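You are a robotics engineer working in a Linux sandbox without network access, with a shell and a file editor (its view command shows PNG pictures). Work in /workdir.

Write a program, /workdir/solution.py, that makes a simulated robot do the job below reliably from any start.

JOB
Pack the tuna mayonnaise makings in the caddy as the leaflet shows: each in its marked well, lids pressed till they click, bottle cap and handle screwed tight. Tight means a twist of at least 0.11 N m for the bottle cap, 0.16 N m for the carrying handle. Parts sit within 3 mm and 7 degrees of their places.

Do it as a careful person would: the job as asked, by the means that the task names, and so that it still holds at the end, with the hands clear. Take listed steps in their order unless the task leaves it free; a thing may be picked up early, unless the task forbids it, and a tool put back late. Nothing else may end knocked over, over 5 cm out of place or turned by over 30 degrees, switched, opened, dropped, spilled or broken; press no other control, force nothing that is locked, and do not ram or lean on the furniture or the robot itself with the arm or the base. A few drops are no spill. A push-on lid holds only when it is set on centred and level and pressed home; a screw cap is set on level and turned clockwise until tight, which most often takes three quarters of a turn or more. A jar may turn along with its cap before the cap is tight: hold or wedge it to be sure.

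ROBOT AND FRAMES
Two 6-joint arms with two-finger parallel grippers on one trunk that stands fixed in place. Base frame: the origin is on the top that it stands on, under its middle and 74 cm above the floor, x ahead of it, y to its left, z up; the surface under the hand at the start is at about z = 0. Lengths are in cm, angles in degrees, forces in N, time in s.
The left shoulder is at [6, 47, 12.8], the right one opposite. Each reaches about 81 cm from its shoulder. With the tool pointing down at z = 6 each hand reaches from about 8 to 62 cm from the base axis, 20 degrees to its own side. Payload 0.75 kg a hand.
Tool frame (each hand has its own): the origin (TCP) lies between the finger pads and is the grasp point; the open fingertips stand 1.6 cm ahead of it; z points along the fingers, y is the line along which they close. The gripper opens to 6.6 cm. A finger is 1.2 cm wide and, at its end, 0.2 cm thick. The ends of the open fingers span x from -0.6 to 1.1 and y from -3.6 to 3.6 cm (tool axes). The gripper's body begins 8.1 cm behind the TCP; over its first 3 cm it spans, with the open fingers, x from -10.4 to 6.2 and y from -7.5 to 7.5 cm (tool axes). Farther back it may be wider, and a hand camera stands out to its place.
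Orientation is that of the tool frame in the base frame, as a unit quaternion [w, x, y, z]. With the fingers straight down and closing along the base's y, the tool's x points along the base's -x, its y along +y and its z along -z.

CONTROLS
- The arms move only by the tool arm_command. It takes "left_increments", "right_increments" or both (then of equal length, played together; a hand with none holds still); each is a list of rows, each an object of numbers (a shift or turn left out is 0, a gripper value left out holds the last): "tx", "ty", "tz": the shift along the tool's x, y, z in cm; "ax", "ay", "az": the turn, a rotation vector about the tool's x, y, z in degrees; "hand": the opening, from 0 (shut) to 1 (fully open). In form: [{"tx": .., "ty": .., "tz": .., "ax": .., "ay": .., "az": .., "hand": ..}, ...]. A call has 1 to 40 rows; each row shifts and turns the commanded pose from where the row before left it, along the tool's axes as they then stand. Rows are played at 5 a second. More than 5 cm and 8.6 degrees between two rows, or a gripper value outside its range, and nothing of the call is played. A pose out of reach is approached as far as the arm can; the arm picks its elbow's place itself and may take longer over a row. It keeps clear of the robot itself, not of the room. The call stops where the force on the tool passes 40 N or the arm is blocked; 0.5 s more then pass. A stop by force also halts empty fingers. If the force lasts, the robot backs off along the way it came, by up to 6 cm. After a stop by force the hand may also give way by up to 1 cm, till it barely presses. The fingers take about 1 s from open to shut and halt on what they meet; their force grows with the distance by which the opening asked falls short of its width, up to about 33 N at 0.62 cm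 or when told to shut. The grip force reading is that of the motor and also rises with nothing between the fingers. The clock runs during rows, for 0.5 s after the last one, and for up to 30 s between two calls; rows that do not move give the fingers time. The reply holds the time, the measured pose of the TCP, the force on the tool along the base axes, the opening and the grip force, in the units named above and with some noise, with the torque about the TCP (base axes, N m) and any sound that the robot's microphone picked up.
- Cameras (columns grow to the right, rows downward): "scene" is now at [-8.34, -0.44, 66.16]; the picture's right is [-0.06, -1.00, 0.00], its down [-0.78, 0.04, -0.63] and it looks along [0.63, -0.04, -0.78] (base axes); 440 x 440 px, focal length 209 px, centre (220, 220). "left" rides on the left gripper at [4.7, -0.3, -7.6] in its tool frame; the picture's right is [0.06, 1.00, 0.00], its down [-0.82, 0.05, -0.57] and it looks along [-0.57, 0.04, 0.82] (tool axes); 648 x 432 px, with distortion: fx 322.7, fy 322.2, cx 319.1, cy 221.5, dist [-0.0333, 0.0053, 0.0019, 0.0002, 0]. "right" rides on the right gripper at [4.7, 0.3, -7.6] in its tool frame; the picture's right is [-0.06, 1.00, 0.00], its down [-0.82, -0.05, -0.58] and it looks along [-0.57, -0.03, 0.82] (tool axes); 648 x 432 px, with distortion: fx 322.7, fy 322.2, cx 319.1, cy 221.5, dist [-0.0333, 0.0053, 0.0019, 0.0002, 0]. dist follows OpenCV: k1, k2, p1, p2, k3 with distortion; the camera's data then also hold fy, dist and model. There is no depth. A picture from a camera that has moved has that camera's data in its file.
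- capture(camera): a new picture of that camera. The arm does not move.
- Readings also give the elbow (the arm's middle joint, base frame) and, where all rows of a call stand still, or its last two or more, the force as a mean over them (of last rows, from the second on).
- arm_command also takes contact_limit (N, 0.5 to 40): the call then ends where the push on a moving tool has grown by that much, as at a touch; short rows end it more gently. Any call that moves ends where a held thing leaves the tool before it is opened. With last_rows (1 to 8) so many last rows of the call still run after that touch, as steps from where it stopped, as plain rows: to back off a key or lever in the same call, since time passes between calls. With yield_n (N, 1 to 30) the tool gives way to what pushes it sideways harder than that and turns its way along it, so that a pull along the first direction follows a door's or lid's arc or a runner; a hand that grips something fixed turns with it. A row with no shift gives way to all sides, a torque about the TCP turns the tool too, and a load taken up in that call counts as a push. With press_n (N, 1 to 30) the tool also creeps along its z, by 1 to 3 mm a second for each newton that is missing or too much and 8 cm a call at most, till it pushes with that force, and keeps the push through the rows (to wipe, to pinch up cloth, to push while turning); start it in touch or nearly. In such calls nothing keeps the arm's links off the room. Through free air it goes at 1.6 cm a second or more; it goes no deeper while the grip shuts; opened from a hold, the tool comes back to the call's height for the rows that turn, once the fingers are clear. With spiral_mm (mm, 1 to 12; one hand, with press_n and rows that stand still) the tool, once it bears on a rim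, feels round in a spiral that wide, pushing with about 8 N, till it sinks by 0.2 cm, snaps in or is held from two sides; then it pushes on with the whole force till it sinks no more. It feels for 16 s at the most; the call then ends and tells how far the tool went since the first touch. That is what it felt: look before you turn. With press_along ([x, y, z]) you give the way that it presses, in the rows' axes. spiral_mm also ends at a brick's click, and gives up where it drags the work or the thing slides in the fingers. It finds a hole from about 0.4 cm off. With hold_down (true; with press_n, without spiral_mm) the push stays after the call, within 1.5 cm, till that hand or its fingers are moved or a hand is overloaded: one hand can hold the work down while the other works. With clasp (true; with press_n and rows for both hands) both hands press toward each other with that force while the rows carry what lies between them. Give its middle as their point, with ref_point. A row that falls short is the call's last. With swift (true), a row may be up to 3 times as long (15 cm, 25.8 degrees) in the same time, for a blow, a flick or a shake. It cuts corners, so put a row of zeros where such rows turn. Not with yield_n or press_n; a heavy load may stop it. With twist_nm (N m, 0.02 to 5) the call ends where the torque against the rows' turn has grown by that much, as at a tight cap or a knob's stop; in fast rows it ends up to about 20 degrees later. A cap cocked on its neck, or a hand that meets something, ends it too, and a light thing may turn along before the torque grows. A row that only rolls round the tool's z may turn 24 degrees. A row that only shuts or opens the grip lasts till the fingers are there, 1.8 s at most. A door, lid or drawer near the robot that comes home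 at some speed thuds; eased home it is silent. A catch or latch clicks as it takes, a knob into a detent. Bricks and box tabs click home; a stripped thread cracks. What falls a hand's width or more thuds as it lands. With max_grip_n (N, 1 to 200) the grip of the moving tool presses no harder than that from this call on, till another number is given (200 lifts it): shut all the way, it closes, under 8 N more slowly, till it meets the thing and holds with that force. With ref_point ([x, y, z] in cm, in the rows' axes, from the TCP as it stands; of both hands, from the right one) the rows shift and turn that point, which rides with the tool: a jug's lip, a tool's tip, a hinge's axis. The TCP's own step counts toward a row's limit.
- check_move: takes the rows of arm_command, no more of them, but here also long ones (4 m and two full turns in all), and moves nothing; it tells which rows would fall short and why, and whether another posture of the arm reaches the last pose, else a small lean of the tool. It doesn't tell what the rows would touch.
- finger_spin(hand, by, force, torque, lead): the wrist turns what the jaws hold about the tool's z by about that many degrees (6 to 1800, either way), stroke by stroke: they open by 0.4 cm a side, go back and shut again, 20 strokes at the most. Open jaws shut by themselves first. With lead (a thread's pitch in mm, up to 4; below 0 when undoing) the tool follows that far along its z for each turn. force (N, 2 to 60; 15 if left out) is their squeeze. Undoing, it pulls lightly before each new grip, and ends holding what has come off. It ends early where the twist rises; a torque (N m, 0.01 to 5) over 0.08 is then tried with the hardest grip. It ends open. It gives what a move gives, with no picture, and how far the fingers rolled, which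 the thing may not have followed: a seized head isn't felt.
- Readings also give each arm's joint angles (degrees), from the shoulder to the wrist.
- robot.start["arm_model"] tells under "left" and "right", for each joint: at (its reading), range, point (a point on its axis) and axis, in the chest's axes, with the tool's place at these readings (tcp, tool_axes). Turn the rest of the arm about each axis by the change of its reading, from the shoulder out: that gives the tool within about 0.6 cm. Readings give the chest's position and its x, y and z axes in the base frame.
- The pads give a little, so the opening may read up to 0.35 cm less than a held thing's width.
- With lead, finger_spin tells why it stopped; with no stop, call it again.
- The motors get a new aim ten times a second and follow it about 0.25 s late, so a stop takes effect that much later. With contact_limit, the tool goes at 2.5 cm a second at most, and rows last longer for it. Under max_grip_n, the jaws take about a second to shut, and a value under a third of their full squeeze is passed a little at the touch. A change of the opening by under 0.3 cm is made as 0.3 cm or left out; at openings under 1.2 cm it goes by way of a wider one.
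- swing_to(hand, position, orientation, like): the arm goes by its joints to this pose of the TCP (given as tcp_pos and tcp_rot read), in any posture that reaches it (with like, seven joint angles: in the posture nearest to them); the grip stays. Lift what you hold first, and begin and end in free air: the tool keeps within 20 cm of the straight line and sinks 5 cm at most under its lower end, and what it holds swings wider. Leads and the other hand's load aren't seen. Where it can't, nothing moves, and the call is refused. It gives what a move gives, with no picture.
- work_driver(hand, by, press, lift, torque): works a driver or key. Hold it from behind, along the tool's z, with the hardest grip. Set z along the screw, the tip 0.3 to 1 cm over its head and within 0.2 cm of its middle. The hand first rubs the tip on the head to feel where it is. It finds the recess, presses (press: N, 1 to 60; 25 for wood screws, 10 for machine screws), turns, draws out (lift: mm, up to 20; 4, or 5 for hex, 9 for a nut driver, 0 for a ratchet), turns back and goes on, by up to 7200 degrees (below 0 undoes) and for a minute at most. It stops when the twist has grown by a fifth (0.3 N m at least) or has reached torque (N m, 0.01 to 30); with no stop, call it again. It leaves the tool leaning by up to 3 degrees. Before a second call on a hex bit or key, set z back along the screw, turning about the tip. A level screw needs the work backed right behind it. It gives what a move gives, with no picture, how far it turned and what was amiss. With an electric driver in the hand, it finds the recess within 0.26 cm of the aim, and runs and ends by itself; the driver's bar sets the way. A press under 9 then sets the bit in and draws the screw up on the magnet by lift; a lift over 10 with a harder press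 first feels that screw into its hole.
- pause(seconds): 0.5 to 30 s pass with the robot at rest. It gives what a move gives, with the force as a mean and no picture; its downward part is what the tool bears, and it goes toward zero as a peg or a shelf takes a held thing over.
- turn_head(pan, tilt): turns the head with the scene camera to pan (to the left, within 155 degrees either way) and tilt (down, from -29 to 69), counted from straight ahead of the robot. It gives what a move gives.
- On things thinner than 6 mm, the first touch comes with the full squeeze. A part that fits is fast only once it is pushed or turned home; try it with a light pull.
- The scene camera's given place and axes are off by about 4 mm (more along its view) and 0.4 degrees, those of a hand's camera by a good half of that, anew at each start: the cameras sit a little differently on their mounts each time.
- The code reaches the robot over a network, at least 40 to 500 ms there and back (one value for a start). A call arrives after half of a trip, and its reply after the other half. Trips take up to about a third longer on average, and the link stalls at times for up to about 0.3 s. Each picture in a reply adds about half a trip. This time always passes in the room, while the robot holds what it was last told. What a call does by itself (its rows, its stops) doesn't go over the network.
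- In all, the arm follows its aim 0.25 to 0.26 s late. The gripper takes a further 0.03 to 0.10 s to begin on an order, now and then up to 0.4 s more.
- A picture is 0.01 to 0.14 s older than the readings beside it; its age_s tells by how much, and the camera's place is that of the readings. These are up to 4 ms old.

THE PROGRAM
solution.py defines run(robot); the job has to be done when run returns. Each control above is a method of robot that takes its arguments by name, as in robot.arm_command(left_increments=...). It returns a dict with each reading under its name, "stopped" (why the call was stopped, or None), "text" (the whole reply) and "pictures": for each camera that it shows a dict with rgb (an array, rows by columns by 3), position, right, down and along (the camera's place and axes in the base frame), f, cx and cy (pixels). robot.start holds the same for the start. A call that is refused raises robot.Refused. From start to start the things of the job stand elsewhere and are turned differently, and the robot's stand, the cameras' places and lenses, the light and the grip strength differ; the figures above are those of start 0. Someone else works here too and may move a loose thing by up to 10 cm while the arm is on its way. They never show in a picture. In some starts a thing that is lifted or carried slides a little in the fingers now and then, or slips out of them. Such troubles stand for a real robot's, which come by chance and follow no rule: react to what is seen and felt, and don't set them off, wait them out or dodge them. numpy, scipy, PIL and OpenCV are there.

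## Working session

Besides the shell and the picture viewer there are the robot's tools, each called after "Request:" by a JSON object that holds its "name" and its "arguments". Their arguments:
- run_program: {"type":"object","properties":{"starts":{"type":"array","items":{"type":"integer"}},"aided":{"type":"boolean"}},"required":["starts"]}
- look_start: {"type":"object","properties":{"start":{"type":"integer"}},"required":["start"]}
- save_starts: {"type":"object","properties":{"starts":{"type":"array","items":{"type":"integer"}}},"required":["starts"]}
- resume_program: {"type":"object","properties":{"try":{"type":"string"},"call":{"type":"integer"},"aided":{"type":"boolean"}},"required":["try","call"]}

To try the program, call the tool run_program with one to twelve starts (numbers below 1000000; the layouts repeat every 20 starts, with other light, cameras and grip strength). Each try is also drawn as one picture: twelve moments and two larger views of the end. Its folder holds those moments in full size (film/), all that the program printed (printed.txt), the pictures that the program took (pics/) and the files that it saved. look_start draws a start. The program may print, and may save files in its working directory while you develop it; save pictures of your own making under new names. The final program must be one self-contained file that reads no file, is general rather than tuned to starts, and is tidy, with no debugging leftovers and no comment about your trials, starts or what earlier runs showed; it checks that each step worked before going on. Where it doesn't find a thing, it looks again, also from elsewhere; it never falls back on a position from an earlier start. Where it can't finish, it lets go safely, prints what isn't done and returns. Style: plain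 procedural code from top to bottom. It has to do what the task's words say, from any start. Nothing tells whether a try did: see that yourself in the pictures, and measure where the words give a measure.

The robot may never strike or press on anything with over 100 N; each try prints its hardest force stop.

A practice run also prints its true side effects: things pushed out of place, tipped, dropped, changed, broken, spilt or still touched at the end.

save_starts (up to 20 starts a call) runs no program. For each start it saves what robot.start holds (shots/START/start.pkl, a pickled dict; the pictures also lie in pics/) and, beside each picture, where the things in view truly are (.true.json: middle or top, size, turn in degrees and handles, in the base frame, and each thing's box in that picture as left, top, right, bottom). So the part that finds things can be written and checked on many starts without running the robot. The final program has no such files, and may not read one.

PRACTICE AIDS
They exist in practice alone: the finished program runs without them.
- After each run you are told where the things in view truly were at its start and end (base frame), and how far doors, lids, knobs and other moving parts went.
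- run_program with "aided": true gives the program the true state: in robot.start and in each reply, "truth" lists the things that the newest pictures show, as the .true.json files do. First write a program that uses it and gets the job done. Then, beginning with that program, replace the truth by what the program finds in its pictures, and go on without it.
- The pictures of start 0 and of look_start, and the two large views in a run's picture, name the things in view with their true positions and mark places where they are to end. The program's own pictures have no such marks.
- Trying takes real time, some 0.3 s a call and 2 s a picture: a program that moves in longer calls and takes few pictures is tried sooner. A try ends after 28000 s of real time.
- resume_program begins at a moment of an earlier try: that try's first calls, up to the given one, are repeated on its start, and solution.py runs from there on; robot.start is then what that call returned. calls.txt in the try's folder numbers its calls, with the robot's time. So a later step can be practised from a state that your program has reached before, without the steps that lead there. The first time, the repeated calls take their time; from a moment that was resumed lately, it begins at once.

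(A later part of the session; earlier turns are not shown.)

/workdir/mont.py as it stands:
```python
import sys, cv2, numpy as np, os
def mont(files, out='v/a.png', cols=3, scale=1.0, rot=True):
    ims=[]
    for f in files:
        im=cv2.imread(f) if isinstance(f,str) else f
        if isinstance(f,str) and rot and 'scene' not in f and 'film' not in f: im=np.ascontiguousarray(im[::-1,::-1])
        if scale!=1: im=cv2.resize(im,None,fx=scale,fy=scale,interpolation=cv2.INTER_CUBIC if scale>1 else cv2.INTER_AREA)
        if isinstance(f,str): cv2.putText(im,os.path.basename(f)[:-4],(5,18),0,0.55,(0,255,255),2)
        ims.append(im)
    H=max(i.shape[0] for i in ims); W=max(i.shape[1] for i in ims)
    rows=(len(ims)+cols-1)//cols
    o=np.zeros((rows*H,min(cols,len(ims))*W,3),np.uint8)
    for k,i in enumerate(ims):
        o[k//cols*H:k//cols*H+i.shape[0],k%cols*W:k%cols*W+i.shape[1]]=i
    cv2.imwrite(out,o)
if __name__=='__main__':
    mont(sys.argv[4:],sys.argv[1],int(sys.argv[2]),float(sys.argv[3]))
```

View /workdir/v/a.png

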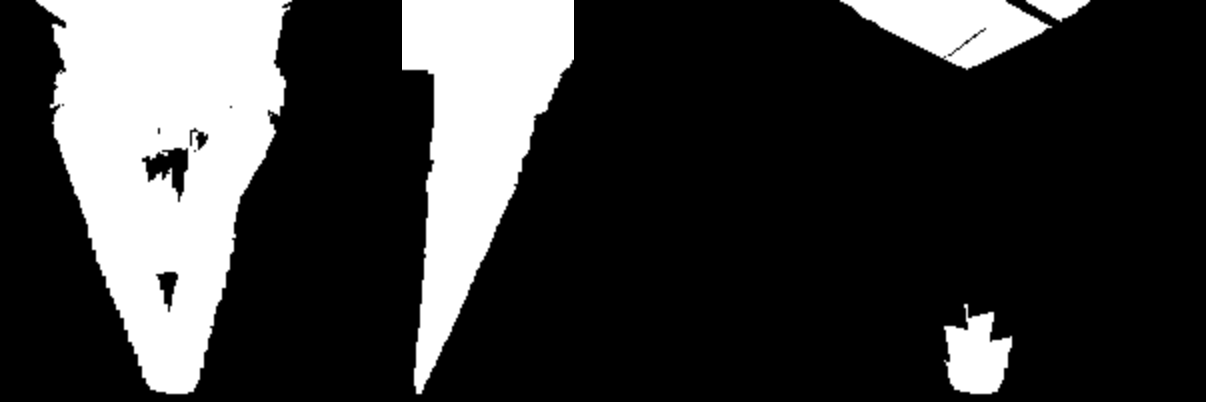

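```bash
mkdir -p /workdir/src && cd /workdir
cat > build.sh <<'EOF'
#!/bin/bash
cd /workdir
python3 - "$@" <<'PY'
import glob,sys
parts=[open(f).read().strip('\n') for f in sorted(glob.glob('src/*.py'))]
open('lib.py','w').write('\n\n\n'.join(parts)+'\n')
parts+=[open(f).read().strip('\n') for f in sys.argv[1:]]
open('solution.py','w').write('\n\n\n'.join(parts)+'\n')
PY
python3 -c "import solution"
EOF
chmod +x build.sh; mkdir -p dev
cat > src/10_head.py <<'EOF'
"""Packs the tuna mayonnaise caddy in the order of its leaflet.

The hands first calibrate themselves on the caddy's wells. Every part is then found in the hand
cameras' pictures, measured again in the grip, set in its place and checked there.
Lengths are in cm and angles in degrees. A pose is a 4 x 4 matrix; a part's frame has its origin
in the middle of its foot and its z along its axis.
"""
import cv2
import numpy as np
from scipy import ndimage
from scipy.optimize import least_squares
from scipy.spatial.transform import Rotation

# The robot.
SIDE = {'left': -1.0, 'right': 1.0}
UPPER_ARM = np.array([6.0, 0.0, 30.0])
FOREARM = 30.0
WRIST_TO_TCP = 20.0
JOINT_LOW = np.array([-120.0, -85.0, 20.0, -100.0, -100.0, -166.0])
JOINT_HIGH = np.array([120.0, 66.0, 160.0, 100.0, 121.0, 166.0])
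DEAD_BAND = np.array([0.17, 0.45, 0.27, 0.15, 0.08, 0.2])
FULL_OPENING = 6.6
PAD_X = 0.25
TIP_Z = 1.65
# Cuts through a finger: z, x from, x to, and y from, y to, counted from the gripping face.
FINGER = np.array([[TIP_Z, -0.3, 0.85, 0.0, 0.2], [0.0, -0.9, 1.3, 0.1, 0.95],
                   [-3.0, -2.0, 1.95, 0.3, 2.2], [-4.2, -2.4, 2.7, 0.4, 3.5],
                   [-6.5, -2.7, 2.8, 0.5, 3.6]])

# The caddy, in a frame in the middle of its top, and the board that it stands on.
CADDY_TOP = 4.2
CADDY_HALF = np.array([9.75, 13.0])
WELLS = {'mayonnaise': (5.95, 0.0), 'olive': (5.95, 8.5), 'cucumber': (-4.25, -8.5),
         'tuna': (-4.25, 0.0), 'tomato': (-4.25, 8.5)}
WELL_RING = 3.15
WELL_DEPTH = 2.2
BOTTLE_WELL = (5.95, -8.5)
BOTTLE_WELL_HALF = 2.5
STUD = (0.85, -4.25)
STUD_HEIGHT = 1.4
BOARD_TOP = 1.2
BOARD_MIDDLE = (4.25, 0.0)
BOARD_HALF = np.array([15.0, 40.0])
PEG = (15.45, -7.0)

# Colours as log(red / green) and log(blue / green).
WOOD = np.array([0.2, -0.33])
TINTS = {'olive': (0.55, 0.8), 'mayonnaise': (-0.8, 0.65), 'tomato': (1.1, 0.0),
         'tuna': (0.18, -1.2), 'cucumber': (-0.85, -0.65)}

STATE = {}
ARMS = {}
THINGS = {}


class Setback(Exception):
    """A step did not work out; the caller may look again and retry."""
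EOF
cat > src/20_geometry.py <<'EOF'
# ---------------------------------------------------------------- poses and kinematics

def shift(x=0.0, y=0.0, z=0.0):
    pose = np.eye(4)
    pose[:3, 3] = x, y, z
    return pose


def turn(axis, angle):
    i, j = {'x': (1, 2), 'y': (2, 0), 'z': (0, 1)}[axis]
    pose = np.eye(4)
    pose[i, i] = pose[j, j] = np.cos(np.radians(angle))
    pose[j, i] = np.sin(np.radians(angle))
    pose[i, j] = -pose[j, i]
    return pose


def motion(step):
    """The pose made of a shift and a rotation vector."""
    pose = shift(*step[:3])
    pose[:3, :3] = cv2.Rodrigues(np.radians(np.asarray(step[3:], float)))[0]
    return pose


def step_of(pose):
    return np.r_[pose[:3, 3], Rotation.from_matrix(pose[:3, :3]).as_rotvec(degrees=True)]


def inv(pose):
    return np.linalg.inv(pose)


def apply(pose, points):
    return np.asarray(points, float) @ pose[:3, :3].T + pose[:3, 3]


def unit(vectors):
    return vectors / np.maximum(np.linalg.norm(vectors, axis=-1, keepdims=True), 1e-9)


def wrap(angle, period=360.0):
    return (angle + period / 2) % period - period / 2


def heading(vector):
    return np.degrees(np.arctan2(vector[1], vector[0]))


def tilt(pose):
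    return np.degrees(np.arccos(np.clip(pose[2, 2], -1, 1)))


def pointing_down(yaw, lean=0.0):
    """Tool axes with the camera facing along yaw and the fingers leaning that way."""
    return turn('z', yaw) @ turn('y', 180 - lean)


def forward(hand, q):
    side = SIDE[hand]
    return (shift(*ARMS[hand]['shoulder']) @ turn('z', side * q[0]) @ turn('y', q[1])
            @ shift(*UPPER_ARM) @ turn('y', q[2]) @ shift(z=FOREARM) @ turn('z', side * q[3])
            @ turn('y', q[4]) @ turn('z', side * q[5]) @ shift(z=WRIST_TO_TCP))


def inverse(hand, pose):
    """Joint angles for a tool pose, elbow up and forearm unflipped; a straight arm if too far."""
    wrist = pose[:3, 3] - WRIST_TO_TCP * pose[:3, 2] - ARMS[hand]['shoulder']
    upper, span = np.linalg.norm(UPPER_ARM), np.linalg.norm(wrist)
    crook = heading(UPPER_ARM[::-2])
    slope = heading((wrist[2], np.hypot(wrist[0], wrist[1])))
    near, far = np.degrees(np.arccos(np.clip(
        [(upper ** 2 + span ** 2 - FOREARM ** 2) / (2 * upper * span),
         (FOREARM ** 2 + span ** 2 - upper ** 2) / (2 * FOREARM * span)], -1, 1)))
    rest = (turn('z', heading(wrist)) @ turn('y', slope + far)).T[:3, :3] @ pose[:3, :3]
    roll, pitch, spin = heading(rest[:2, 2]), tilt(rest), heading((-rest[2, 0], rest[2, 1]))
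    if abs(roll) > 90:
        roll, pitch, spin = wrap(roll + 180), -pitch, wrap(spin + 180)
    side = SIDE[hand]
    return np.array([side * heading(wrist), slope - near - crook, near + far + crook,
                     side * roll, pitch, side * spin])


def joint_room(hand, pose):
    """Degrees by which the tightest joint stays inside its range at this pose."""
    q = inverse(hand, pose) - ARMS[hand]['offsets']
    return min((q - JOINT_LOW).min(), (JOINT_HIGH - q).min())
EOF
cat > src/30_motion.py <<'EOF'
# ---------------------------------------------------------------- moving the arms

def call(control, **arguments):
    """Uses a control of the robot and keeps its readings."""
    try:
        reply = getattr(STATE['robot'], control)(**arguments)
    except STATE['robot'].Refused as refusal:
        raise Setback(f'{control} was refused: {refusal}')
    if 'left_tcp_pos' in reply:
        STATE['reading'] = reply
    return reply


def read_pose(hand):
    """The tool's pose as the motors report it."""
    w, x, y, z = STATE['reading'][hand + '_tcp_rot']
    pose = shift(*STATE['reading'][hand + '_tcp_pos'])
    pose[:3, :3] = Rotation.from_quat([x, y, z, w]).as_matrix()
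    return pose


def read_joints(hand):
    return np.delete(np.array(STATE['reading'][hand + '_joint angles'], float), 2)


def corrected(hand, q, pose, offsets):
    """Where something on the hand truly is that the motors report at this pose."""
    return forward(hand, q + offsets) @ inv(forward(hand, q)) @ pose


def tool_pose(hand):
    return corrected(hand, read_joints(hand), read_pose(hand), ARMS[hand]['offsets'])


def opening(hand):
    return STATE['reading'][hand + '_gripper_width']


def line(hand, start, end, stride=3.0):
    """Poses along a straight way; the tool spins the way round that its wrist allows."""
    change = SIDE[hand] * (inverse(hand, end) - inverse(hand, start))
    spin = change[0] - change[5]
    rest = step_of(inv(turn('z', spin) @ start) @ end)[3:]
    if np.linalg.norm(step_of(inv(start) @ end)[3:]) < np.linalg.norm(rest) and abs(spin) < 90:
        spin, rest = 0.0, step_of(inv(start) @ end)[3:]
    way = end[:3, 3] - start[:3, 3]
    count = int(max(np.linalg.norm(way) / stride, (abs(spin) + np.linalg.norm(rest)) / 7.0)) + 1
    poses = []
    for part in np.arange(1, count + 1) / count:
        pose = turn('z', spin * part) @ start @ motion(np.r_[0, 0, 0, rest * part])
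        pose[:3, 3] = start[:3, 3] + way * part
        poses.append(pose)
    return poses


def follow(hand, poses, **options):
    """Moves the tool through true poses. Each joint is led by its friction's dead band."""
    arm = ARMS[hand]
    for first in range(0, len(poses), 40):
        q = inverse(hand, tool_pose(hand)) - arm['offsets']
        lead, rows = arm['lead'], []
        aim = forward(hand, q + lead)
        for pose in poses[first:first + 40]:
            goal = inverse(hand, pose) - arm['offsets']
            share = np.minimum(np.abs(goal - q) / 0.15, 1.0) ** 2
            lead = lead + share * (np.sign(goal - q) * DEAD_BAND - lead)
            q, last, aim = goal, aim, forward(hand, goal + lead)
            rows.append(dict(zip(('tx', 'ty', 'tz', 'ax', 'ay', 'az'), step_of(inv(last) @ aim).tolist())))
        reply = call('arm_command', **{hand + '_increments': rows}, **options)
        reached = inverse(hand, tool_pose(hand)) - arm['offsets']
        arm['lead'] = np.clip(q + lead - reached, -DEAD_BAND, DEAD_BAND)
        if reply['stopped']:
            break
    return reply


def move(hand, pose, stride=3.0, **options):
    return follow(hand, line(hand, tool_pose(hand), pose, stride), **options)


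def settle(hand, pose, within=0.1, point=(PAD_X, 0.0, 1.0), tries=12):
    """Nudges the tool until the given point on it is where it should be; tells what is left."""
    for attempt in range(tries + 1):
        now = tool_pose(hand)
        miss = apply(now, point) - apply(pose, point)
        left = max(np.hypot(miss[0], miss[1]), 0.6 * abs(miss[2]),
                   0.08 * np.linalg.norm(step_of(inv(now) @ pose)[3:]))
        if left <= within * (1 + 0.05 * attempt) or attempt == tries:
            return left
        move(hand, pose)


def set_opening(hand, width, **options):
    """Opens or shuts the fingers and waits for them."""
    row = {'hand': float(np.clip(width / FULL_OPENING, 0, 1))}
    return call('arm_command', **{hand + '_increments': [row] * 3}, **options)
EOF
cat > src/40_pictures.py <<'EOF'
# ---------------------------------------------------------------- pictures

def make_view(picture, hand=None):
    """A picture with what the searches need: colour features, a mask and the camera's pose."""
    reported = shift(*picture['position'])
    axes = np.array([picture['right'], picture['down'], picture['along']], float).T
    reported[:3, :3] = Rotation.from_matrix(axes).as_matrix()
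    image = cv2.GaussianBlur(picture['rgb'].astype(np.float32), (0, 0), 0.6)
    logs = np.log(image + 8)
    view = {'hand': hand, 'image': image, 'reported': reported, 'camera': reported,
            'colour': np.dstack([logs.mean(2), logs[..., 0] - logs[..., 1], logs[..., 2] - logs[..., 1]]),
            'focal': np.array([picture['f'], picture.get('fy', picture['f'])], float),
            'centre': np.array([picture['cx'], picture['cy']], float) - 0.5,
            'lens': np.array(picture.get('dist', np.zeros(5)), float),
            'free': np.ones(image.shape[:2], np.float32)}
    if hand:
        view.update(joints=read_joints(hand), on_tool=inv(read_pose(hand)) @ reported, opening=opening(hand))
        place_camera(view)
    return view


def place_camera(view):
    """Puts the view's camera where the calibration says, and masks the fingers."""
    arm = ARMS[view['hand']]
    view['camera'] = corrected(view['hand'], view['joints'], view['reported'], arm['offsets']) @ motion(arm['mount'])
    view['tool'] = view['camera'] @ inv(view['on_tool'] @ motion(arm['mount']))
    hidden = np.zeros(view['free'].shape, np.uint8)
    for side in (-1, 1):
        cuts = [[(x, side * (view['opening'] / 2 + y), z) for x in (x0, x1) for y in (y0, y1)]
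                for z, x0, x1, y0, y1 in FINGER]
        for near, far in zip(cuts, cuts[1:]):
            corners = project(view, apply(view['tool'], near + far))
            cv2.fillConvexPoly(hidden, cv2.convexHull(np.round(corners).astype(np.int32)), 1)
    view['free'] = 1 - cv2.dilate(hidden, np.ones((7, 7), np.uint8)).astype(np.float32)


def photograph(camera):
    picture = call('capture', camera=camera)['pictures'][camera]
    return make_view(picture, camera if camera in SIDE else None)


def project(view, points):
    """Pixels of points in the base frame."""
    local = (np.asarray(points, float) - view['camera'][:3, 3]) @ view['camera'][:3, :3]
    depth = np.maximum(local[..., 2], 0.2)
    x, y = local[..., 0] / depth, local[..., 1] / depth
    k1, k2, p1, p2, k3 = view['lens']
    r2 = np.minimum(x * x + y * y, 3.0)
    gain = 1 + r2 * (k1 + r2 * (k2 + r2 * k3))
    bent = np.stack([x * gain + 2 * p1 * x * y + p2 * (r2 + 2 * x * x),
                     y * gain + p1 * (r2 + 2 * y * y) + 2 * p2 * x * y], -1)
    return np.clip(bent * view['focal'] + view['centre'], -5000, 5000)


def on_level(view, pixels, z):
    """The points at height z that these pixels show."""
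    matrix = np.diag(np.r_[view['focal'], 1.0])
    matrix[:2, 2] = view['centre']
    flat = cv2.undistortPoints(np.asarray(pixels, float).reshape(-1, 1, 2), matrix, view['lens']).reshape(-1, 2)
    rays = np.c_[flat, np.ones(len(flat))] @ view['camera'][:3, :3].T
    eye = view['camera'][:3, 3]
    return eye + rays * ((z - eye[2]) / np.minimum(rays[:, 2], -1e-3))[:, None]


def sample(layer, pixels):
    """Values of a picture layer at pixels of any shape; zero outside the picture."""
    flat = np.asarray(pixels, np.float32).reshape(-1, 2)
    padded = np.zeros((-(-len(flat) // 1000) * 1000, 2), np.float32)
    padded[:len(flat)] = flat
    values = cv2.remap(layer, padded.reshape(-1, 1000, 2), None, cv2.INTER_LINEAR)
    return values.reshape(len(padded), -1)[:len(flat)].reshape(np.shape(pixels)[:-1] + layer.shape[2:])
EOF
cat > src/50_edges.py <<'EOF'
# ---------------------------------------------------------------- fitting outlines to pictures
# An outline is an array with a row for each edge point: its place, the edge's direction, the
# direction to the edge's outer side, and the weights of brightness and the two colour features
# that make the inner side score higher than the outer (all zero: any change of colour will do).

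ANY = (0.0, 0.0, 0.0)
BRIGHT = (1.5, 0.0, 0.0)


def edge_rows(points, along, outward, contrast):
    return np.hstack([np.broadcast_to(np.asarray(part, float), np.shape(points))
                      for part in (points, along, outward, contrast)])


def circle(radius, z, contrast, middle=(0.0, 0.0), count=48):
    angles = np.linspace(0, 2 * np.pi, count, endpoint=False)
    radial = np.c_[np.cos(angles), np.sin(angles), np.zeros(count)]
    return edge_rows(np.r_[middle, z] + radius * radial, np.cross([0, 0, 1], radial), radial, contrast)


def segment(start, end, outward, contrast, spacing=0.35):
    start, end = np.asarray(start, float), np.asarray(end, float)
    count = max(2, int(np.linalg.norm(end - start) / spacing))
    points = start + ((np.arange(count) + 0.5) / count)[:, None] * (end - start)
    return edge_rows(points, unit(end - start), outward, contrast)


def rectangle(half, z, contrast, middle=(0.0, 0.0), spacing=0.35):
    sides = []
    for outward in np.array([[1, 0, 0], [0, 1, 0], [-1, 0, 0], [0, -1, 0]]):
        mid = np.r_[middle, z] + outward * np.r_[half, 0]
        run_on = 0.88 * np.cross([0, 0, 1], outward) * np.r_[half, 0]
        sides.append(segment(mid - run_on, mid + run_on, outward, contrast, spacing))
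    return np.vstack(sides)


def tint_contrast(tint, ground):
    difference = np.asarray(tint) - ground
    return np.r_[0.0, difference / (difference @ difference)]


def edge_pixels(view, pose, outline):
    """Pixels of the outline's points, and the unit normals to their outer side."""
    pixels = project(view, apply(pose, outline[:, :3]))
    along = project(view, apply(pose, outline[:, :3] + 0.01 * outline[:, 3:6])) - pixels
    outward = project(view, apply(pose, outline[:, :3] + 0.01 * outline[:, 6:9])) - pixels
    normals = unit(np.c_[along[:, 1], -along[:, 0]])
    return pixels, normals * np.where((normals * outward).sum(1) < 0, -1, 1)[:, None]


def step_strength(steps, contrast):
    """How well changes of the colour features, inner less outer, answer to the expected ones."""
    unsigned = np.linalg.norm(steps * [1.5, 2.5, 2.5], axis=-1)
    return np.where(np.abs(contrast).sum(-1) > 0, (steps * contrast).sum(-1), unsigned)


def trace(view, pose, outline, reach):
    """Seeks each point's edge across the outline: its pixel and normal, if found and if in sight."""
    pixels, normals = edge_pixels(view, pose, outline)
    across = np.arange(-reach - 3, reach + 3.01, 0.5)
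    track = pixels[:, None] + across[:, None] * normals[:, None]
    free = ndimage.binary_erosion(sample(view['free'], track) > 0.99, np.ones((1, 9)))
    slope = -2 * ndimage.gaussian_filter1d(sample(view['colour'], track), 2, axis=1, order=1, mode='nearest')
    strength = step_strength(slope, outline[:, None, 9:]) * free
    best = (np.minimum(strength, 0.3) * (1 - 0.6 * (across / (reach + 3)) ** 2) + 0.05 * strength).argmax(1)
    rows = np.arange(len(outline))
    change = np.linalg.norm(ndimage.gaussian_filter1d(sample(view['image'], track), 1.5, axis=1, order=1,
                                                      mode='nearest'), axis=2)
    near = np.clip(best[:, None] + np.arange(-3, 4), 1, len(across) - 2)
    peak = near[rows, change[rows[:, None], near].argmax(1)]
    before, top, after = (change[rows, peak + k] for k in (-1, 0, 1))
    found = (strength[rows, best] > 0.035) & (top >= before) & (top >= after)
    place = across[peak] + 0.25 * np.clip((before - after) / np.minimum(before - 2 * top + after, -1e-6), -2, 2)
    return pixels + place[:, None] * normals, normals, found, free[:, len(across) // 2]


def fit(views, pose, outline_for, spread, reaches=(8, 4, 3)):
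    """Moves a pose until its outline lies on the pictures' edges.

    spread tells how far the pose may be off along and about its own axes. The result holds the
    pose, the count and share of the visible points that agree, and the pose's covariance."""
    spread = np.maximum(np.asarray(spread, float), 1e-3)
    step, agree, visible, covariance = np.zeros(6), 0, 0, np.diag(spread ** 2)
    for reach in reaches:
        marks, visible = [], 0
        for view in views:
            outline = outline_for(view, pose @ motion(step))
            if len(outline):
                pixels, normals, found, in_sight = trace(view, pose @ motion(step), outline, reach)
                found &= in_sight
                marks.append((view, outline[found, :3], pixels[found], normals[found]))
                visible += in_sight.sum()

        def misses(trial):
            moved = pose @ motion(trial)
            return np.concatenate([np.zeros(0)] + [((project(seen, apply(moved, points)) - at) * across).sum(1)
                                                   for seen, points, at, across in marks])

        for _ in range(5):
            miss = misses(step)
            slopes = np.array([misses(step + nudge) - miss for nudge in 1e-3 * np.eye(6)]).T / 1e-3
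            weights = 1 / (1 + (miss / (0.22 * reach)) ** 2) ** 1.5 / 2.0
            covariance = inv(slopes.T @ (slopes * weights[:, None]) + np.diag(spread ** -2.0))
            step = step - covariance @ (slopes.T @ (weights * miss) + step / spread ** 2)
        agree = int((np.abs(misses(step)) < 1.2).sum())
    return {'pose': pose @ motion(step), 'agree': agree, 'share': agree / max(visible, 1),
            'covariance': covariance}


def scan(view, pose, outline, shifts, gap=3.0):
    """Scores the outline at the pose moved by each of these shifts in the base frame."""
    _, normals = edge_pixels(view, pose, outline)
    pixels = project(view, apply(pose, outline[:, :3]) + shifts[:, None])
    inner, outer = pixels - gap * normals, pixels + gap * normals
    free = (sample(view['free'], inner) > 0.99) & (sample(view['free'], outer) > 0.99)
    strength = step_strength(sample(view['colour'], inner) - sample(view['colour'], outer), outline[:, 9:])
    return (np.clip(strength, -0.7, 0.7) * free).mean(1) / 0.7


def level_shifts(reach, spacing):
    steps = np.arange(-reach, reach + 1e-6, spacing)
    return np.array([(x, y, 0.0) for x in steps for y in steps])
EOF
cat > src/60_calibrate.py <<'EOF'
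# ---------------------------------------------------------------- finding the caddy and calibrating

def well_outline(count=48):
    return np.vstack([circle(WELL_RING, 0.0, tint_contrast(TINTS[name], WOOD), place, count)
                      for name, place in WELLS.items()])


def caddy_outline(view, pose):
    outline = np.vstack([well_outline(), rectangle(CADDY_HALF, 0.0, (1.2, 0, 0), spacing=0.7),
                         rectangle([BOTTLE_WELL_HALF] * 2, 0.065, (0.0, -1.3, 2.2), BOTTLE_WELL)])
    return outline[in_sight_of(view, apply(pose, outline[:, :3]), 'caddy')]


def locate_caddy():
    """The caddy's rough pose from the scene camera."""
    for attempt in range(3):
        if attempt:
            call('turn_head', pan=25.0 * (-1) ** attempt, tilt=50.0)
        view = photograph('scene')
        shifts, best = level_shifts(24, 0.8), (0.0, None)
        for yaw in range(-180, 180, 8):
            pose = shift(34, 0, CADDY_TOP) @ turn('z', yaw)
            scores = scan(view, pose, well_outline(8), shifts, gap=2.0)
            if scores.max() > best[0]:
                best = (scores.max(), shift(*shifts[scores.argmax()]) @ pose)
        if best[0] > 0.4:
            return fit([view], best[1], lambda *_: well_outline(24), (1, 1, 0, 0, 0, 6), (3, 2))['pose']
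    raise Setback('the caddy was not found')


def sight_caddy(view, reach):
    """The caddy's pose as this picture shows it, sought within reach of where it is expected."""
    pose, shifts, best = STATE['caddy'], level_shifts(reach, 0.3), (-1.0, None)
    for yaw in ((-4, 0, 4) if reach > 1 else (0,)):
        scores = scan(view, pose @ turn('z', yaw), well_outline(24), shifts, gap=5.0)
        if scores.max() > best[0]:
            best = (scores.max(), shift(*shifts[scores.argmax()]) @ pose @ turn('z', yaw))
    result = fit([view], best[1], caddy_outline, (2, 2, 2, 5, 5, 5), (14, 8, 5, 3, 3))
    return result if result['share'] > 0.75 and result['agree'] > 130 else None


def solve_calibration(sightings):
    """Joint offsets, camera mounts and the caddy's pose that explain all sightings of the caddy."""
    start = STATE['caddy']
    spread = np.r_[[1.0, 1.0, 1.0, 3.0, 2.0, 3.0, 0.3, 0.3, 0.3, 0.3, 0.3, 0.3] * 2, 2.0, 2.0, 5.0]

    def caddy_at(values):
        return start @ motion([values[24], values[25], 0, 0, 0, values[26]])

    def misses(values):
        parts = [values / spread]
        for view, in_camera, weights in sightings:
            own = values[:12] if view['hand'] == 'left' else values[12:24]
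            camera = corrected(view['hand'], view['joints'], view['reported'], own[:6]) @ motion(own[6:])
            parts.append(weights @ step_of(inv(camera @ in_camera) @ caddy_at(values)))
        return np.concatenate(parts)

    values = least_squares(misses, np.zeros(27), loss='soft_l1', f_scale=3.0, max_nfev=25).x
    for hand, own in (('left', values[:12]), ('right', values[12:24])):
        ARMS[hand].update(offsets=own[:6], mount=own[6:])
    STATE['caddy'] = caddy_at(values)


def viewpoint(target, distance, yaw, lean=0.0, slant=0.0):
    """A tool pose from which the camera sees the target in the open part of its picture."""
    pose = pointing_down(yaw, lean) @ turn('x', slant)
    return shift(*target) @ pose @ shift(-4.7 + 0.33 * distance, 0, 7.6 - 0.94 * distance)


def calibrate():
    """Shows each hand the caddy from several sides and learns how its readings are off."""
    sightings = []
    for hand, side in SIDE.items():
        count = 0
        for distance, yaw, lean, slant in ((26, 20, 5, 0), (22, -55, 0, 12), (18, -10, 18, -8), (20, 45, 28, 0),
                                           (18, 110, 12, 8), (22, 150, -5, -14), (17, 60, -6, 0), (27, 70, 16, 6),
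                                           (24, 0, 12, 0), (24, 90, 20, 0), (20, 35, 10, 0)):
            pose = viewpoint(STATE['caddy'][:3, 3], distance, side * yaw, lean, side * slant)
            if count >= 8 or not travel(hand, within_reach(hand, pose), required=False):
                continue
            view = photograph(hand)
            result = sight_caddy(view, 0.9) if count >= 2 else None
            result = result or sight_caddy(view, 4.0)
            if result:
                floor = np.diag([0.03, 0.03, 0.03, 0.07, 0.07, 0.07]) ** 2
                weights = np.linalg.cholesky(inv(0.1 * result['covariance'] + floor)).T
                sightings.append((view, inv(view['camera']) @ result['pose'], weights))
                solve_calibration(sightings)
                count += 1
        if count < 5:
            raise Setback(f'the {hand} hand could not be calibrated on the caddy')
        park(hand)
EOF
cat > src/55_world.py <<'EOF'
def in_sight_of(view, points, own):
    return np.ones(len(points), bool)


def within_reach(hand, pose):
    """The pose, drawn toward the shoulder as far as the arm's length asks for."""
    for _ in range(40):
        if inverse(hand, pose)[2] > JOINT_LOW[2] + 10:
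            break
        pose = shift(*(0.5 * unit(ARMS[hand]['shoulder'][:2] - pose[:2, 3]))) @ pose
    return pose


def travel(hand, pose, required=True):
    poses = line(hand, tool_pose(hand), pose)
    if min(joint_room(hand, p) for p in poses) < 0:
        return False
    follow(hand, poses)
    return True


def park(hand):
    travel(hand, shift(28, -44 * SIDE[hand], 27) @ pointing_down(0))
EOF
cat > dev/log.py <<'EOF'
import pickle, os, time
_photograph = photograph
_call = call
def call(control, **arguments):
    reply = _call(control, **arguments)
    STATE['calls'] = STATE.get('calls', 0) + 1
    if 'truth' in reply: STATE['truth'] = reply['truth']
    if control == 'capture': STATE['raw'] = reply['pictures'][arguments['camera']]
    if reply.get('stopped') and control != 'capture': print('   [%d] %s stopped: %s' % (STATE['calls'], control, reply['stopped']))
    for l in reply['text'].split('\n'):
        if 'sound' in l or 'heard' in l or 'microphone' in l: print('   [%d]' % STATE['calls'], l)
    return reply
def photograph(camera):
    view = _photograph(camera)
    view['n'] = STATE['calls']
    os.makedirs('views', exist_ok=True)
    raw = dict(STATE['raw']); raw['rgb'] = cv2.imencode('.png', raw['rgb'])[1]
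    pickle.dump(dict(raw=raw, camera=camera, reading={k: v for k, v in STATE['reading'].items() if k not in ('pictures', 'truth')},
                     truth=STATE.get('truth'), arms=ARMS, things=THINGS, tag=STATE.get('tag'),
                     state={k: v for k, v in STATE.items() if k not in ('robot', 'reading', 'raw', 'truth', 'views')}), open('views/%04d.pkl' % STATE['calls'], 'wb'))
    return view
np.set_printoptions(precision=2, suppress=True, linewidth=200)
EOF
cat > src/90_run.py <<'EOF'
def begin(robot):
    STATE.clear()
    THINGS.clear()
    STATE.update(robot=robot, reading=robot.start)
    for hand in SIDE:
        shoulder = np.add(robot.start['chest position'], robot.start['arm_model'][hand]['point'][1])
        ARMS[hand] = {'shoulder': shoulder, 'offsets': np.zeros(6), 'mount': np.zeros(6),
                      'lead': np.zeros(6), 'held': None}
EOF
cat > dev/t1.py <<'EOF'
def run(robot):
    begin(robot)
    for h in SIDE: park(h)
    t = time.process_time()
    STATE['caddy'] = locate_caddy()
    print('rough', step_of(STATE['caddy']), time.process_time() - t)
    STATE['tag'] = 'cal'
    calibrate()
    print('caddy', step_of(STATE['caddy']), STATE['calls'], time.process_time() - t)
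    for h in SIDE: print(h, ARMS[h]['offsets'], ARMS[h]['mount'])
    rng = np.random.default_rng(0)
    for h in SIDE:
        s = SIDE[h]
        for i in range(8):
            p = shift(rng.uniform(25, 38), -3 - s * rng.uniform(0, 25), 14) @ pointing_down(s * rng.uniform(0, 90), rng.choice([0, 20]))
            if joint_room(h, p) < 5: continue
            travel(h, shift(z=4) @ p); move(h, p); e = []
            for k in range(8):
                m = apply(tool_pose(h), [.25, 0, 1]) - apply(p, [.25, 0, 1]); e.append('%.2f/%+.2f' % (np.hypot(*m[:2]), m[2])); move(h, p)
            print(h, ' '.join(e), step_of(inv(p) @ tool_pose(h))[3:])
        park(h)
EOF
./build.sh dev/log.py dev/t1.py
```

```text
(no output)
```

Request:
{"name": "run_program", "arguments": {"starts": [5]}}

```text
start 5: the program ran to its end; ended at 315 s after 203 calls; force stops 0; side effects: none; picture: runs/007_start5/film.png
truly, at the start (base frame, cm): red tomato pot middle [29.7, 17.1, 3.6], turned -33.0 degrees; yellow tuna pot middle [22.8, -25.5, 3.6], turned 25.0 degrees; green cucumber pot middle [31.3, 29.9, 3.6], turned -15.0 degrees; purple olive pot middle [27.7, -33.5, 3.6], turned 47.0 degrees; blue mayonnaise pot middle [46.8, -10.2, 3.6], turned 121.0 degrees; lemon juice bottle middle [47.5, 20.0, 5.5], turned -90.0 degrees; pot lid middle [50.5, -33.8, 1.8], turned -174.0 degrees; pot lid middle [40.0, -27.0, 1.8], turned 114.0 degrees; pot lid middle [40.0, 20.0, 1.8], turned -90.0 degrees; pot lid middle [55.2, 20.2, 0.6], turned -42.0 degrees; pot lid middle [30.6, -44.4, 1.8], turned -52.0 degrees; bottle cap middle [49.5, -20.2, 2.1], turned -41.0 degrees; carrying handle middle [46.5, 4.5, 2.5], turned -78.0 degrees; wooden caddy middle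 [31.7, -8.0, 3.4], turned -90.0 degrees; makings board middle [36.0, -8.0, 1.4], turned -90.0 degrees; caddy leaflet middle [63.0, -8.0, 13.3], turned -90.0 degrees
truly, at the end (base frame, cm): red tomato pot middle [29.7, 17.1, 3.6], turned -33.0 degrees; yellow tuna pot middle [22.8, -25.5, 3.6], turned 25.0 degrees; green cucumber pot middle [31.3, 29.9, 3.6], turned -15.0 degrees; purple olive pot middle [27.7, -33.5, 3.6], turned 47.0 degrees; blue mayonnaise pot middle [46.8, -10.2, 3.6], turned 121.0 degrees; lemon juice bottle middle [47.5, 20.0, 5.5], turned -90.0 degrees; pot lid middle [50.5, -33.8, 1.8], turned -174.0 degrees; pot lid middle [40.0, -27.0, 1.8], turned 114.0 degrees; pot lid middle [40.0, 20.0, 1.8], turned -90.0 degrees; pot lid middle [55.2, 20.2, 0.6], turned -42.0 degrees; pot lid middle [30.6, -44.4, 1.8], turned -52.0 degrees; bottle cap middle [49.5, -20.2, 2.1], turned -41.0 degrees; carrying handle middle [46.5, 4.5, 2.5], turned -78.0 degrees; small orange t-shirt middle [17.2, 66.8, 3.2], its own corners (two of the hem, then the upper outer ends) [[25.1, 67.3, 0.1], [17.9, 66.5, 0.1], [12.3, 76.7, 0.1], [22.7, 59.1, 0.1]], the middle of its top edge [8.8, 69.1, 0.5], 20% lying open; wooden caddy middle [31.7, -8.0, 3.4], turned -90.0 degrees; makings board middle [36.0, -8.0, 1.4], turned -90.0 degrees
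rough [30.9  -7.21  4.2  -0.    0.   -2.89] 1.00125156
caddy [31.46 -7.96  4.2  -0.    0.    0.69] 41 11.78277184
left [-0.78 -0.26 -0.03  1.23  2.06 -2.88] [-0.16  0.02  0.32 -0.04 -0.21 -0.09]
right [ 1.24  0.11  0.34 -2.21 -0.66 -1.01] [ 0.09  0.11 -0.21  0.   -0.13 -0.12]
left 0.39/-0.47 0.04/-0.16 0.31/-0.07 0.04/+0.36 0.24/+0.30 0.10/+0.13 0.24/-0.38 0.10/-0.37 [-0.26  0.04  0.06]
left 0.17/+0.32 0.22/-0.15 0.13/-0.13 0.07/+0.02 0.14/+0.03 0.20/-0.07 0.23/-0.07 0.03/+0.02 [-0.07  0.    0.31]
left 0.19/+0.28 0.11/-0.37 0.21/-0.49 0.11/-0.15 0.10/+0.04 0.04/+0.09 0.06/+0.09 0.10/+0.13 [-0.04 -0.25  0.04]
left 0.25/+0.29 0.11/-0.21 0.16/-0.17 0.10/-0.06 0.13/+0.22 0.05/+0.20 0.09/+0.05 0.06/-0.09 [-0.19 -0.14  0.04]
left 0.10/-1.08 0.18/-0.47 0.13/+0.08 0.23/+0.24 0.11/+0.29 0.05/+0.55 0.14/+0.12 0.19/+0.06 [ 0.05  0.15 -0.33]
left 0.24/+0.16 0.30/-0.44 0.11/-0.14 0.06/+0.09 0.14/+0.14 0.02/+0.09 0.05/+0.10 0.03/+0.02 [ 0.03 -0.06  0.02]
left 0.20/+0.56 0.28/-0.09 0.12/-0.23 0.09/-0.11 0.05/+0.01 0.15/+0.02 0.19/+0.03 0.10/-0.07 [-0.33  0.13  0.22]
left 0.12/+0.03 0.15/-0.19 0.19/-0.19 0.12/-0.06 0.08/+0.02 0.13/+0.05 0.15/+0.04 0.07/+0.03 [0.06 0.14 0.13]
right 0.53/-0.00 0.03/-0.65 0.27/-0.28 0.17/-0.11 0.07/+0.12 0.12/+0.16 0.15/+0.08 0.07/-0.05 [-0.17  0.26 -0.01]
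right 0.18/+0.55 0.07/-0.06 0.16/-0.19 0.07/-0.09 0.06/-0.03 0.06/-0.03 0.13/-0.04 0.15/-0.04 [-0.01 -0.15  0.19]
right 0.16/+0.13 0.05/-0.16 0.16/-0.13 0.12/-0.15 0.09/-0.12 0.06/-0.10 0.05/-0.01 0.01/+0.07 [ 0.22 -0.15 -0.15]
right 0.12/+0.45 0.06/-0.09 0.08/-0.10 0.04/-0.12 0.20/-0.19 0.15/-0.13 0.03/-0.07 0.04/-0.07 [ 0.07 -0.9   0.67]
right 0.14/+0.19 0.13/-0.12 0.06/-0.17 0.13/-0.16 0.15/-0.07 0.09/+0.01 0.02/+0.02 0.07/+0.02 [-0.09 -0.32 -0.27]
right 0.14/+0.20 0.13/-0.05 0.20/-0.29 0.08/-0.28 0.10/-0.09 0.07/+0.10 0.06/+0.19 0.07/+0.20 [-0.34 -0.14  0.17]
right 0.10/-0.00 0.01/-0.16 0.07/-0.19 0.11/+0.07 0.19/+0.01 0.09/-0.04 0.12/+0.03 0.29/+0.11 [ 0.05 -0.01  0.39]
right 0.28/+0.55 0.11/-0.20 0.23/-0.26 0.06/-0.04 0.12/-0.02 0.12/+0.02 0.16/+0.06 0.16/+0.05 [-0.01  0.05  0.24]
```

```bash
cd /workdir && cat > off.py <<'EOF'
"""offline helpers: load saved views"""
import pickle, glob, cv2, numpy as np, lib
from lib import *
from mont import mont
np.set_printoptions(precision=2, suppress=True, linewidth=200)
def load(f, arms=None):
    d = pickle.load(open(f, 'rb'))
    raw = dict(d['raw']); raw['rgb'] = cv2.imdecode(raw['rgb'], 1)
    STATE.update(d['state']); STATE['reading'] = d['reading']
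    ARMS.update(arms or d['arms']); THINGS.clear(); THINGS.update(d['things'])
    v = make_view(raw, d['camera'] if d['camera'] in SIDE else None)
    v.update(truth=d['truth'], tag=d['tag'], rgb=raw['rgb'], file=f)
    return v
def files(run): return sorted(glob.glob(f'runs/{run}/views/*.pkl'))
def draw(v, items, scale=1.0, mask=True):
    im = np.ascontiguousarray(v['rgb'][:, :, ::-1])
    if mask:
        cs, _ = cv2.findContours((v['free'] < 0.5).astype(np.uint8), cv2.RETR_LIST, cv2.CHAIN_APPROX_NONE); cv2.drawContours(im, cs, -1, (90, 60, 0), 1)
    im = cv2.resize(im, None, fx=scale, fy=scale, interpolation=cv2.INTER_CUBIC)
    for pose, outline, *col in items:
        if not len(outline): continue
        for p in project(v, apply(pose, outline[:, :3])):
            cv2.circle(im, tuple(np.round(((p + 0.5) * scale - 0.5) * 8).astype(int)), 6, col[0] if col else (0, 255, 255), -1, cv2.LINE_AA, 3)
    im = np.ascontiguousarray(im[::-1, ::-1]) if v['hand'] else im
    cv2.putText(im, v['file'].split('/')[1][-7:] + ' ' + v['file'][-8:-4] + ' ' + str(v['hand']) + ' ' + str(v['tag']), (5, 16), 0, 0.5, (0, 255, 255), 1)
    return im
EOF
cat > an8.py <<'EOF'
from off import *
F=files('007_start5'); last=pickle.load(open(F[-1],'rb'))
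S=[]
for f in F[1:]:
    v=load(f,last['arms']); STATE['caddy']=last['state']['caddy']
    r=sight_caddy(v,0.9)
    print(v['hand'],v['joints'],r and (r['agree'],round(r['share'],2),step_of(inv(STATE['caddy'])@r['pose']),np.sqrt(np.diag(r['covariance'])*0.1)))
    if r:
        floor = np.diag([0.03, 0.03, 0.03, 0.07, 0.07, 0.07]) ** 2
        S.append((v, inv(v['camera']) @ r['pose'], np.linalg.cholesky(inv(0.1 * r['covariance'] + floor)).T))
for i in range(3):
    solve_calibration(S); print(step_of(STATE['caddy']),[ (ARMS[h]['offsets'],ARMS[h]['mount']) for h in SIDE])
EOF
python3 an8.py
```

```text
left [ 70.9  40.8  32.9  -4.2 104.2  50. ] (279, np.float64(0.91), array([-0.04,  0.  ,  0.01, -0.02, -0.06, -0.04]), array([0.  , 0.  , 0.01, 0.06, 0.06, 0.03]))
left [ 64.6  45.9  31.    4.6 111.8 122.1] None
left [ 75.1  42.6  46.5 -18.7  80.2  86.8] (229, np.float64(0.99), array([ 0.02, -0.01, -0.03, -0.05, -0.09, -0.03]), array([0.  , 0.  , 0.  , 0.03, 0.03, 0.02]))
left [ 73.4  21.6  82.9 -17.4  49.7  38.4] (259, np.float64(0.87), array([ 0.03,  0.02, -0.  , -0.02, -0.  ,  0.05]), array([0.  , 0.  , 0.01, 0.03, 0.04, 0.03]))
left [ 63.5  36.   55.7   2.4  72.1 -43.5] (204, np.float64(0.9), array([-0.01,  0.01,  0.03,  0.05, -0.01,  0.04]), array([0.  , 0.  , 0.01, 0.04, 0.06, 0.03]))
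left [ 65.5  45.2  32.   -5.3 115.2 -82.5] None
left [ 65.6  49.8  32.1  -0.8 102.8   7.5] (259, np.float64(0.94), array([ 0.01, -0.03,  0.01,  0.07, -0.02, -0.01]), array([0.  , 0.  , 0.01, 0.03, 0.05, 0.02]))
left [69.9 21.3 69.3 -7.9 72.7  5. ] (295, np.float64(0.94), array([-0.04,  0.01, -0.01,  0.02, -0.03,  0.01]), array([0.  , 0.01, 0.01, 0.04, 0.06, 0.03]))
left [ 76.2  42.8  34.  -13.6  97.9  75.8] (286, np.float64(0.96), array([-0.01,  0.  , -0.04, -0.03, -0.07, -0.07]), array([0.  , 0.  , 0.01, 0.05, 0.04, 0.03]))
left [ 58.9  23.7  70.6   9.9  67.  -30.7] (269, np.float64(0.92), array([ 0.02, -0.01,  0.04,  0.05,  0.02,  0.05]), array([0.  , 0.01, 0.01, 0.04, 0.05, 0.03]))
right [63.7  9.  83.6 -3.9 84.7 44. ] (283, np.float64(0.92), array([ 0.01, -0.03,  0.  , -0.02,  0.04, -0.01]), array([0.  , 0.  , 0.01, 0.05, 0.05, 0.03]))
right [ 55.5  42.8  35.7   6.8 112.6 113.7] (247, np.float64(0.87), array([-0.01, -0.04,  0.01,  0.02,  0.02, -0.06]), array([0.  , 0.  , 0.01, 0.04, 0.07, 0.02]))
right [ 66.9  11.2  98.2 -16.   61.   86.2] (228, np.float64(0.96), array([ 0.  ,  0.04,  0.05, -0.02,  0.03, -0.01]), array([0.  , 0.  , 0.  , 0.03, 0.03, 0.02]))
right [ 62.2  -5.2 119.5 -11.1  39.4  27.7] (281, np.float64(0.93), array([-0.02,  0.02, -0.01, -0.01,  0.  ,  0.05]), array([0.  , 0.  , 0.  , 0.03, 0.03, 0.02]))
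right [ 50.7   8.4  98.9   8.9  60.3 -58.9] (196, np.float64(0.85), array([-0.02, -0.01, -0.03,  0.01,  0.  ,  0.02]), array([0.  , 0.01, 0.01, 0.04, 0.06, 0.03]))
right [ 56.1  45.4  30.8  -4.  117.7 -93.2] (255, np.float64(0.92), array([ 0.04,  0.01,  0.01,  0.07,  0.03, -0.1 ]), array([0.  , 0.  , 0.01, 0.04, 0.07, 0.02]))
right [55.9 28.1 70.9  1.6 88.1 -2.3] (213, np.float64(0.93), array([ 0.01,  0.  , -0.02,  0.1 ,  0.13,  0.09]), array([0.  , 0.  , 0.01, 0.03, 0.06, 0.02]))
right [ 57.1  -8.7 105.7  -1.   65.6  -8.7] (280, np.float64(0.88), array([ 0.03, -0.04, -0.04, -0.11, -0.05, -0.05]), array([0.01, 0.01, 0.01, 0.04, 0.07, 0.03]))
[31.46 -7.96  4.2  -0.    0.    0.69] [(array([-0.78, -0.26, -0.03,  1.23,  2.06, -2.88]), array([-0.16,  0.02,  0.32, -0.04, -0.21, -0.09])), (array([ 1.24,  0.11,  0.34, -2.21, -0.66, -1.01]), array([ 0.09,  0.11, -0.21,  0.  , -0.13, -0.12]))]
[31.46 -7.96  4.2  -0.    0.    0.69] [(array([-0.78, -0.26, -0.03,  1.23,  2.06, -2.88]), array([-0.16,  0.02,  0.32, -0.04, -0.21, -0.09])), (array([ 1.24,  0.11,  0.34, -2.21, -0.66, -1.01]), array([ 0.09,  0.11, -0.21,  0.  , -0.13, -0.12]))]
[31.46 -7.96  4.2  -0.    0.    0.69] [(array([-0.78, -0.26, -0.03,  1.23,  2.06, -2.88]), array([-0.16,  0.02,  0.32, -0.04, -0.21, -0.09])), (array([ 1.24,  0.11,  0.34, -2.21, -0.66, -1.01]), array([ 0.09,  0.11, -0.21,  0.  , -0.13, -0.12]))]
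```

```bash
cd /workdir
cat > dev/t2.py <<'EOF'
def run(robot):
    begin(robot)
    for h in SIDE: park(h)
    STATE['caddy'] = locate_caddy()
    STATE['tag'] = 'cal'
    calibrate()
    print('caddy', step_of(STATE['caddy']), STATE['calls'])
    for h in SIDE:
        s = SIDE[h]
        STATE['tag'] = 'survey'
        for x, y, yaw in ((-8, 30, 0), (4, 32, 0), (15, 33, 0), (26, 28, 0), (20, 12, 20), (8, 16, 0), (-14, 12, 0)):
            p = within_reach(h, viewpoint(apply(STATE['caddy'], [x, -s * y, -3]), 31, s * yaw, 5))
            if travel(h, p): photograph(h)
        STATE['tag'] = 'close'
        for t in robot.start['truth']:
            c = np.array(t['centre'])
            if t['name'] in ('wooden caddy', 'makings board', 'caddy leaflet') or 'shirt' in t['name'] or (c[1] + 3) * s > 0: continue
            yaw = heading(c - ARMS[h]['shoulder'])
            for lean in (0, 10, 20, 30):
                p = viewpoint(c, 21, yaw, lean)
                if joint_room(h, p) > 5:
                    p[2, 3] = max(p[2, 3], 17 if any('handle' in u['name'] and u['tilt'] == 0 for u in robot.start['truth']) else 13)
                    p = within_reach(h, p)
                    travel(h, p); photograph(h); break
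        move(h, within_reach(h, shift(z=8) @ tool_pose(h)))
        park(h)
EOF
./build.sh dev/log.py dev/t2.py
```

```text
(no output)
```

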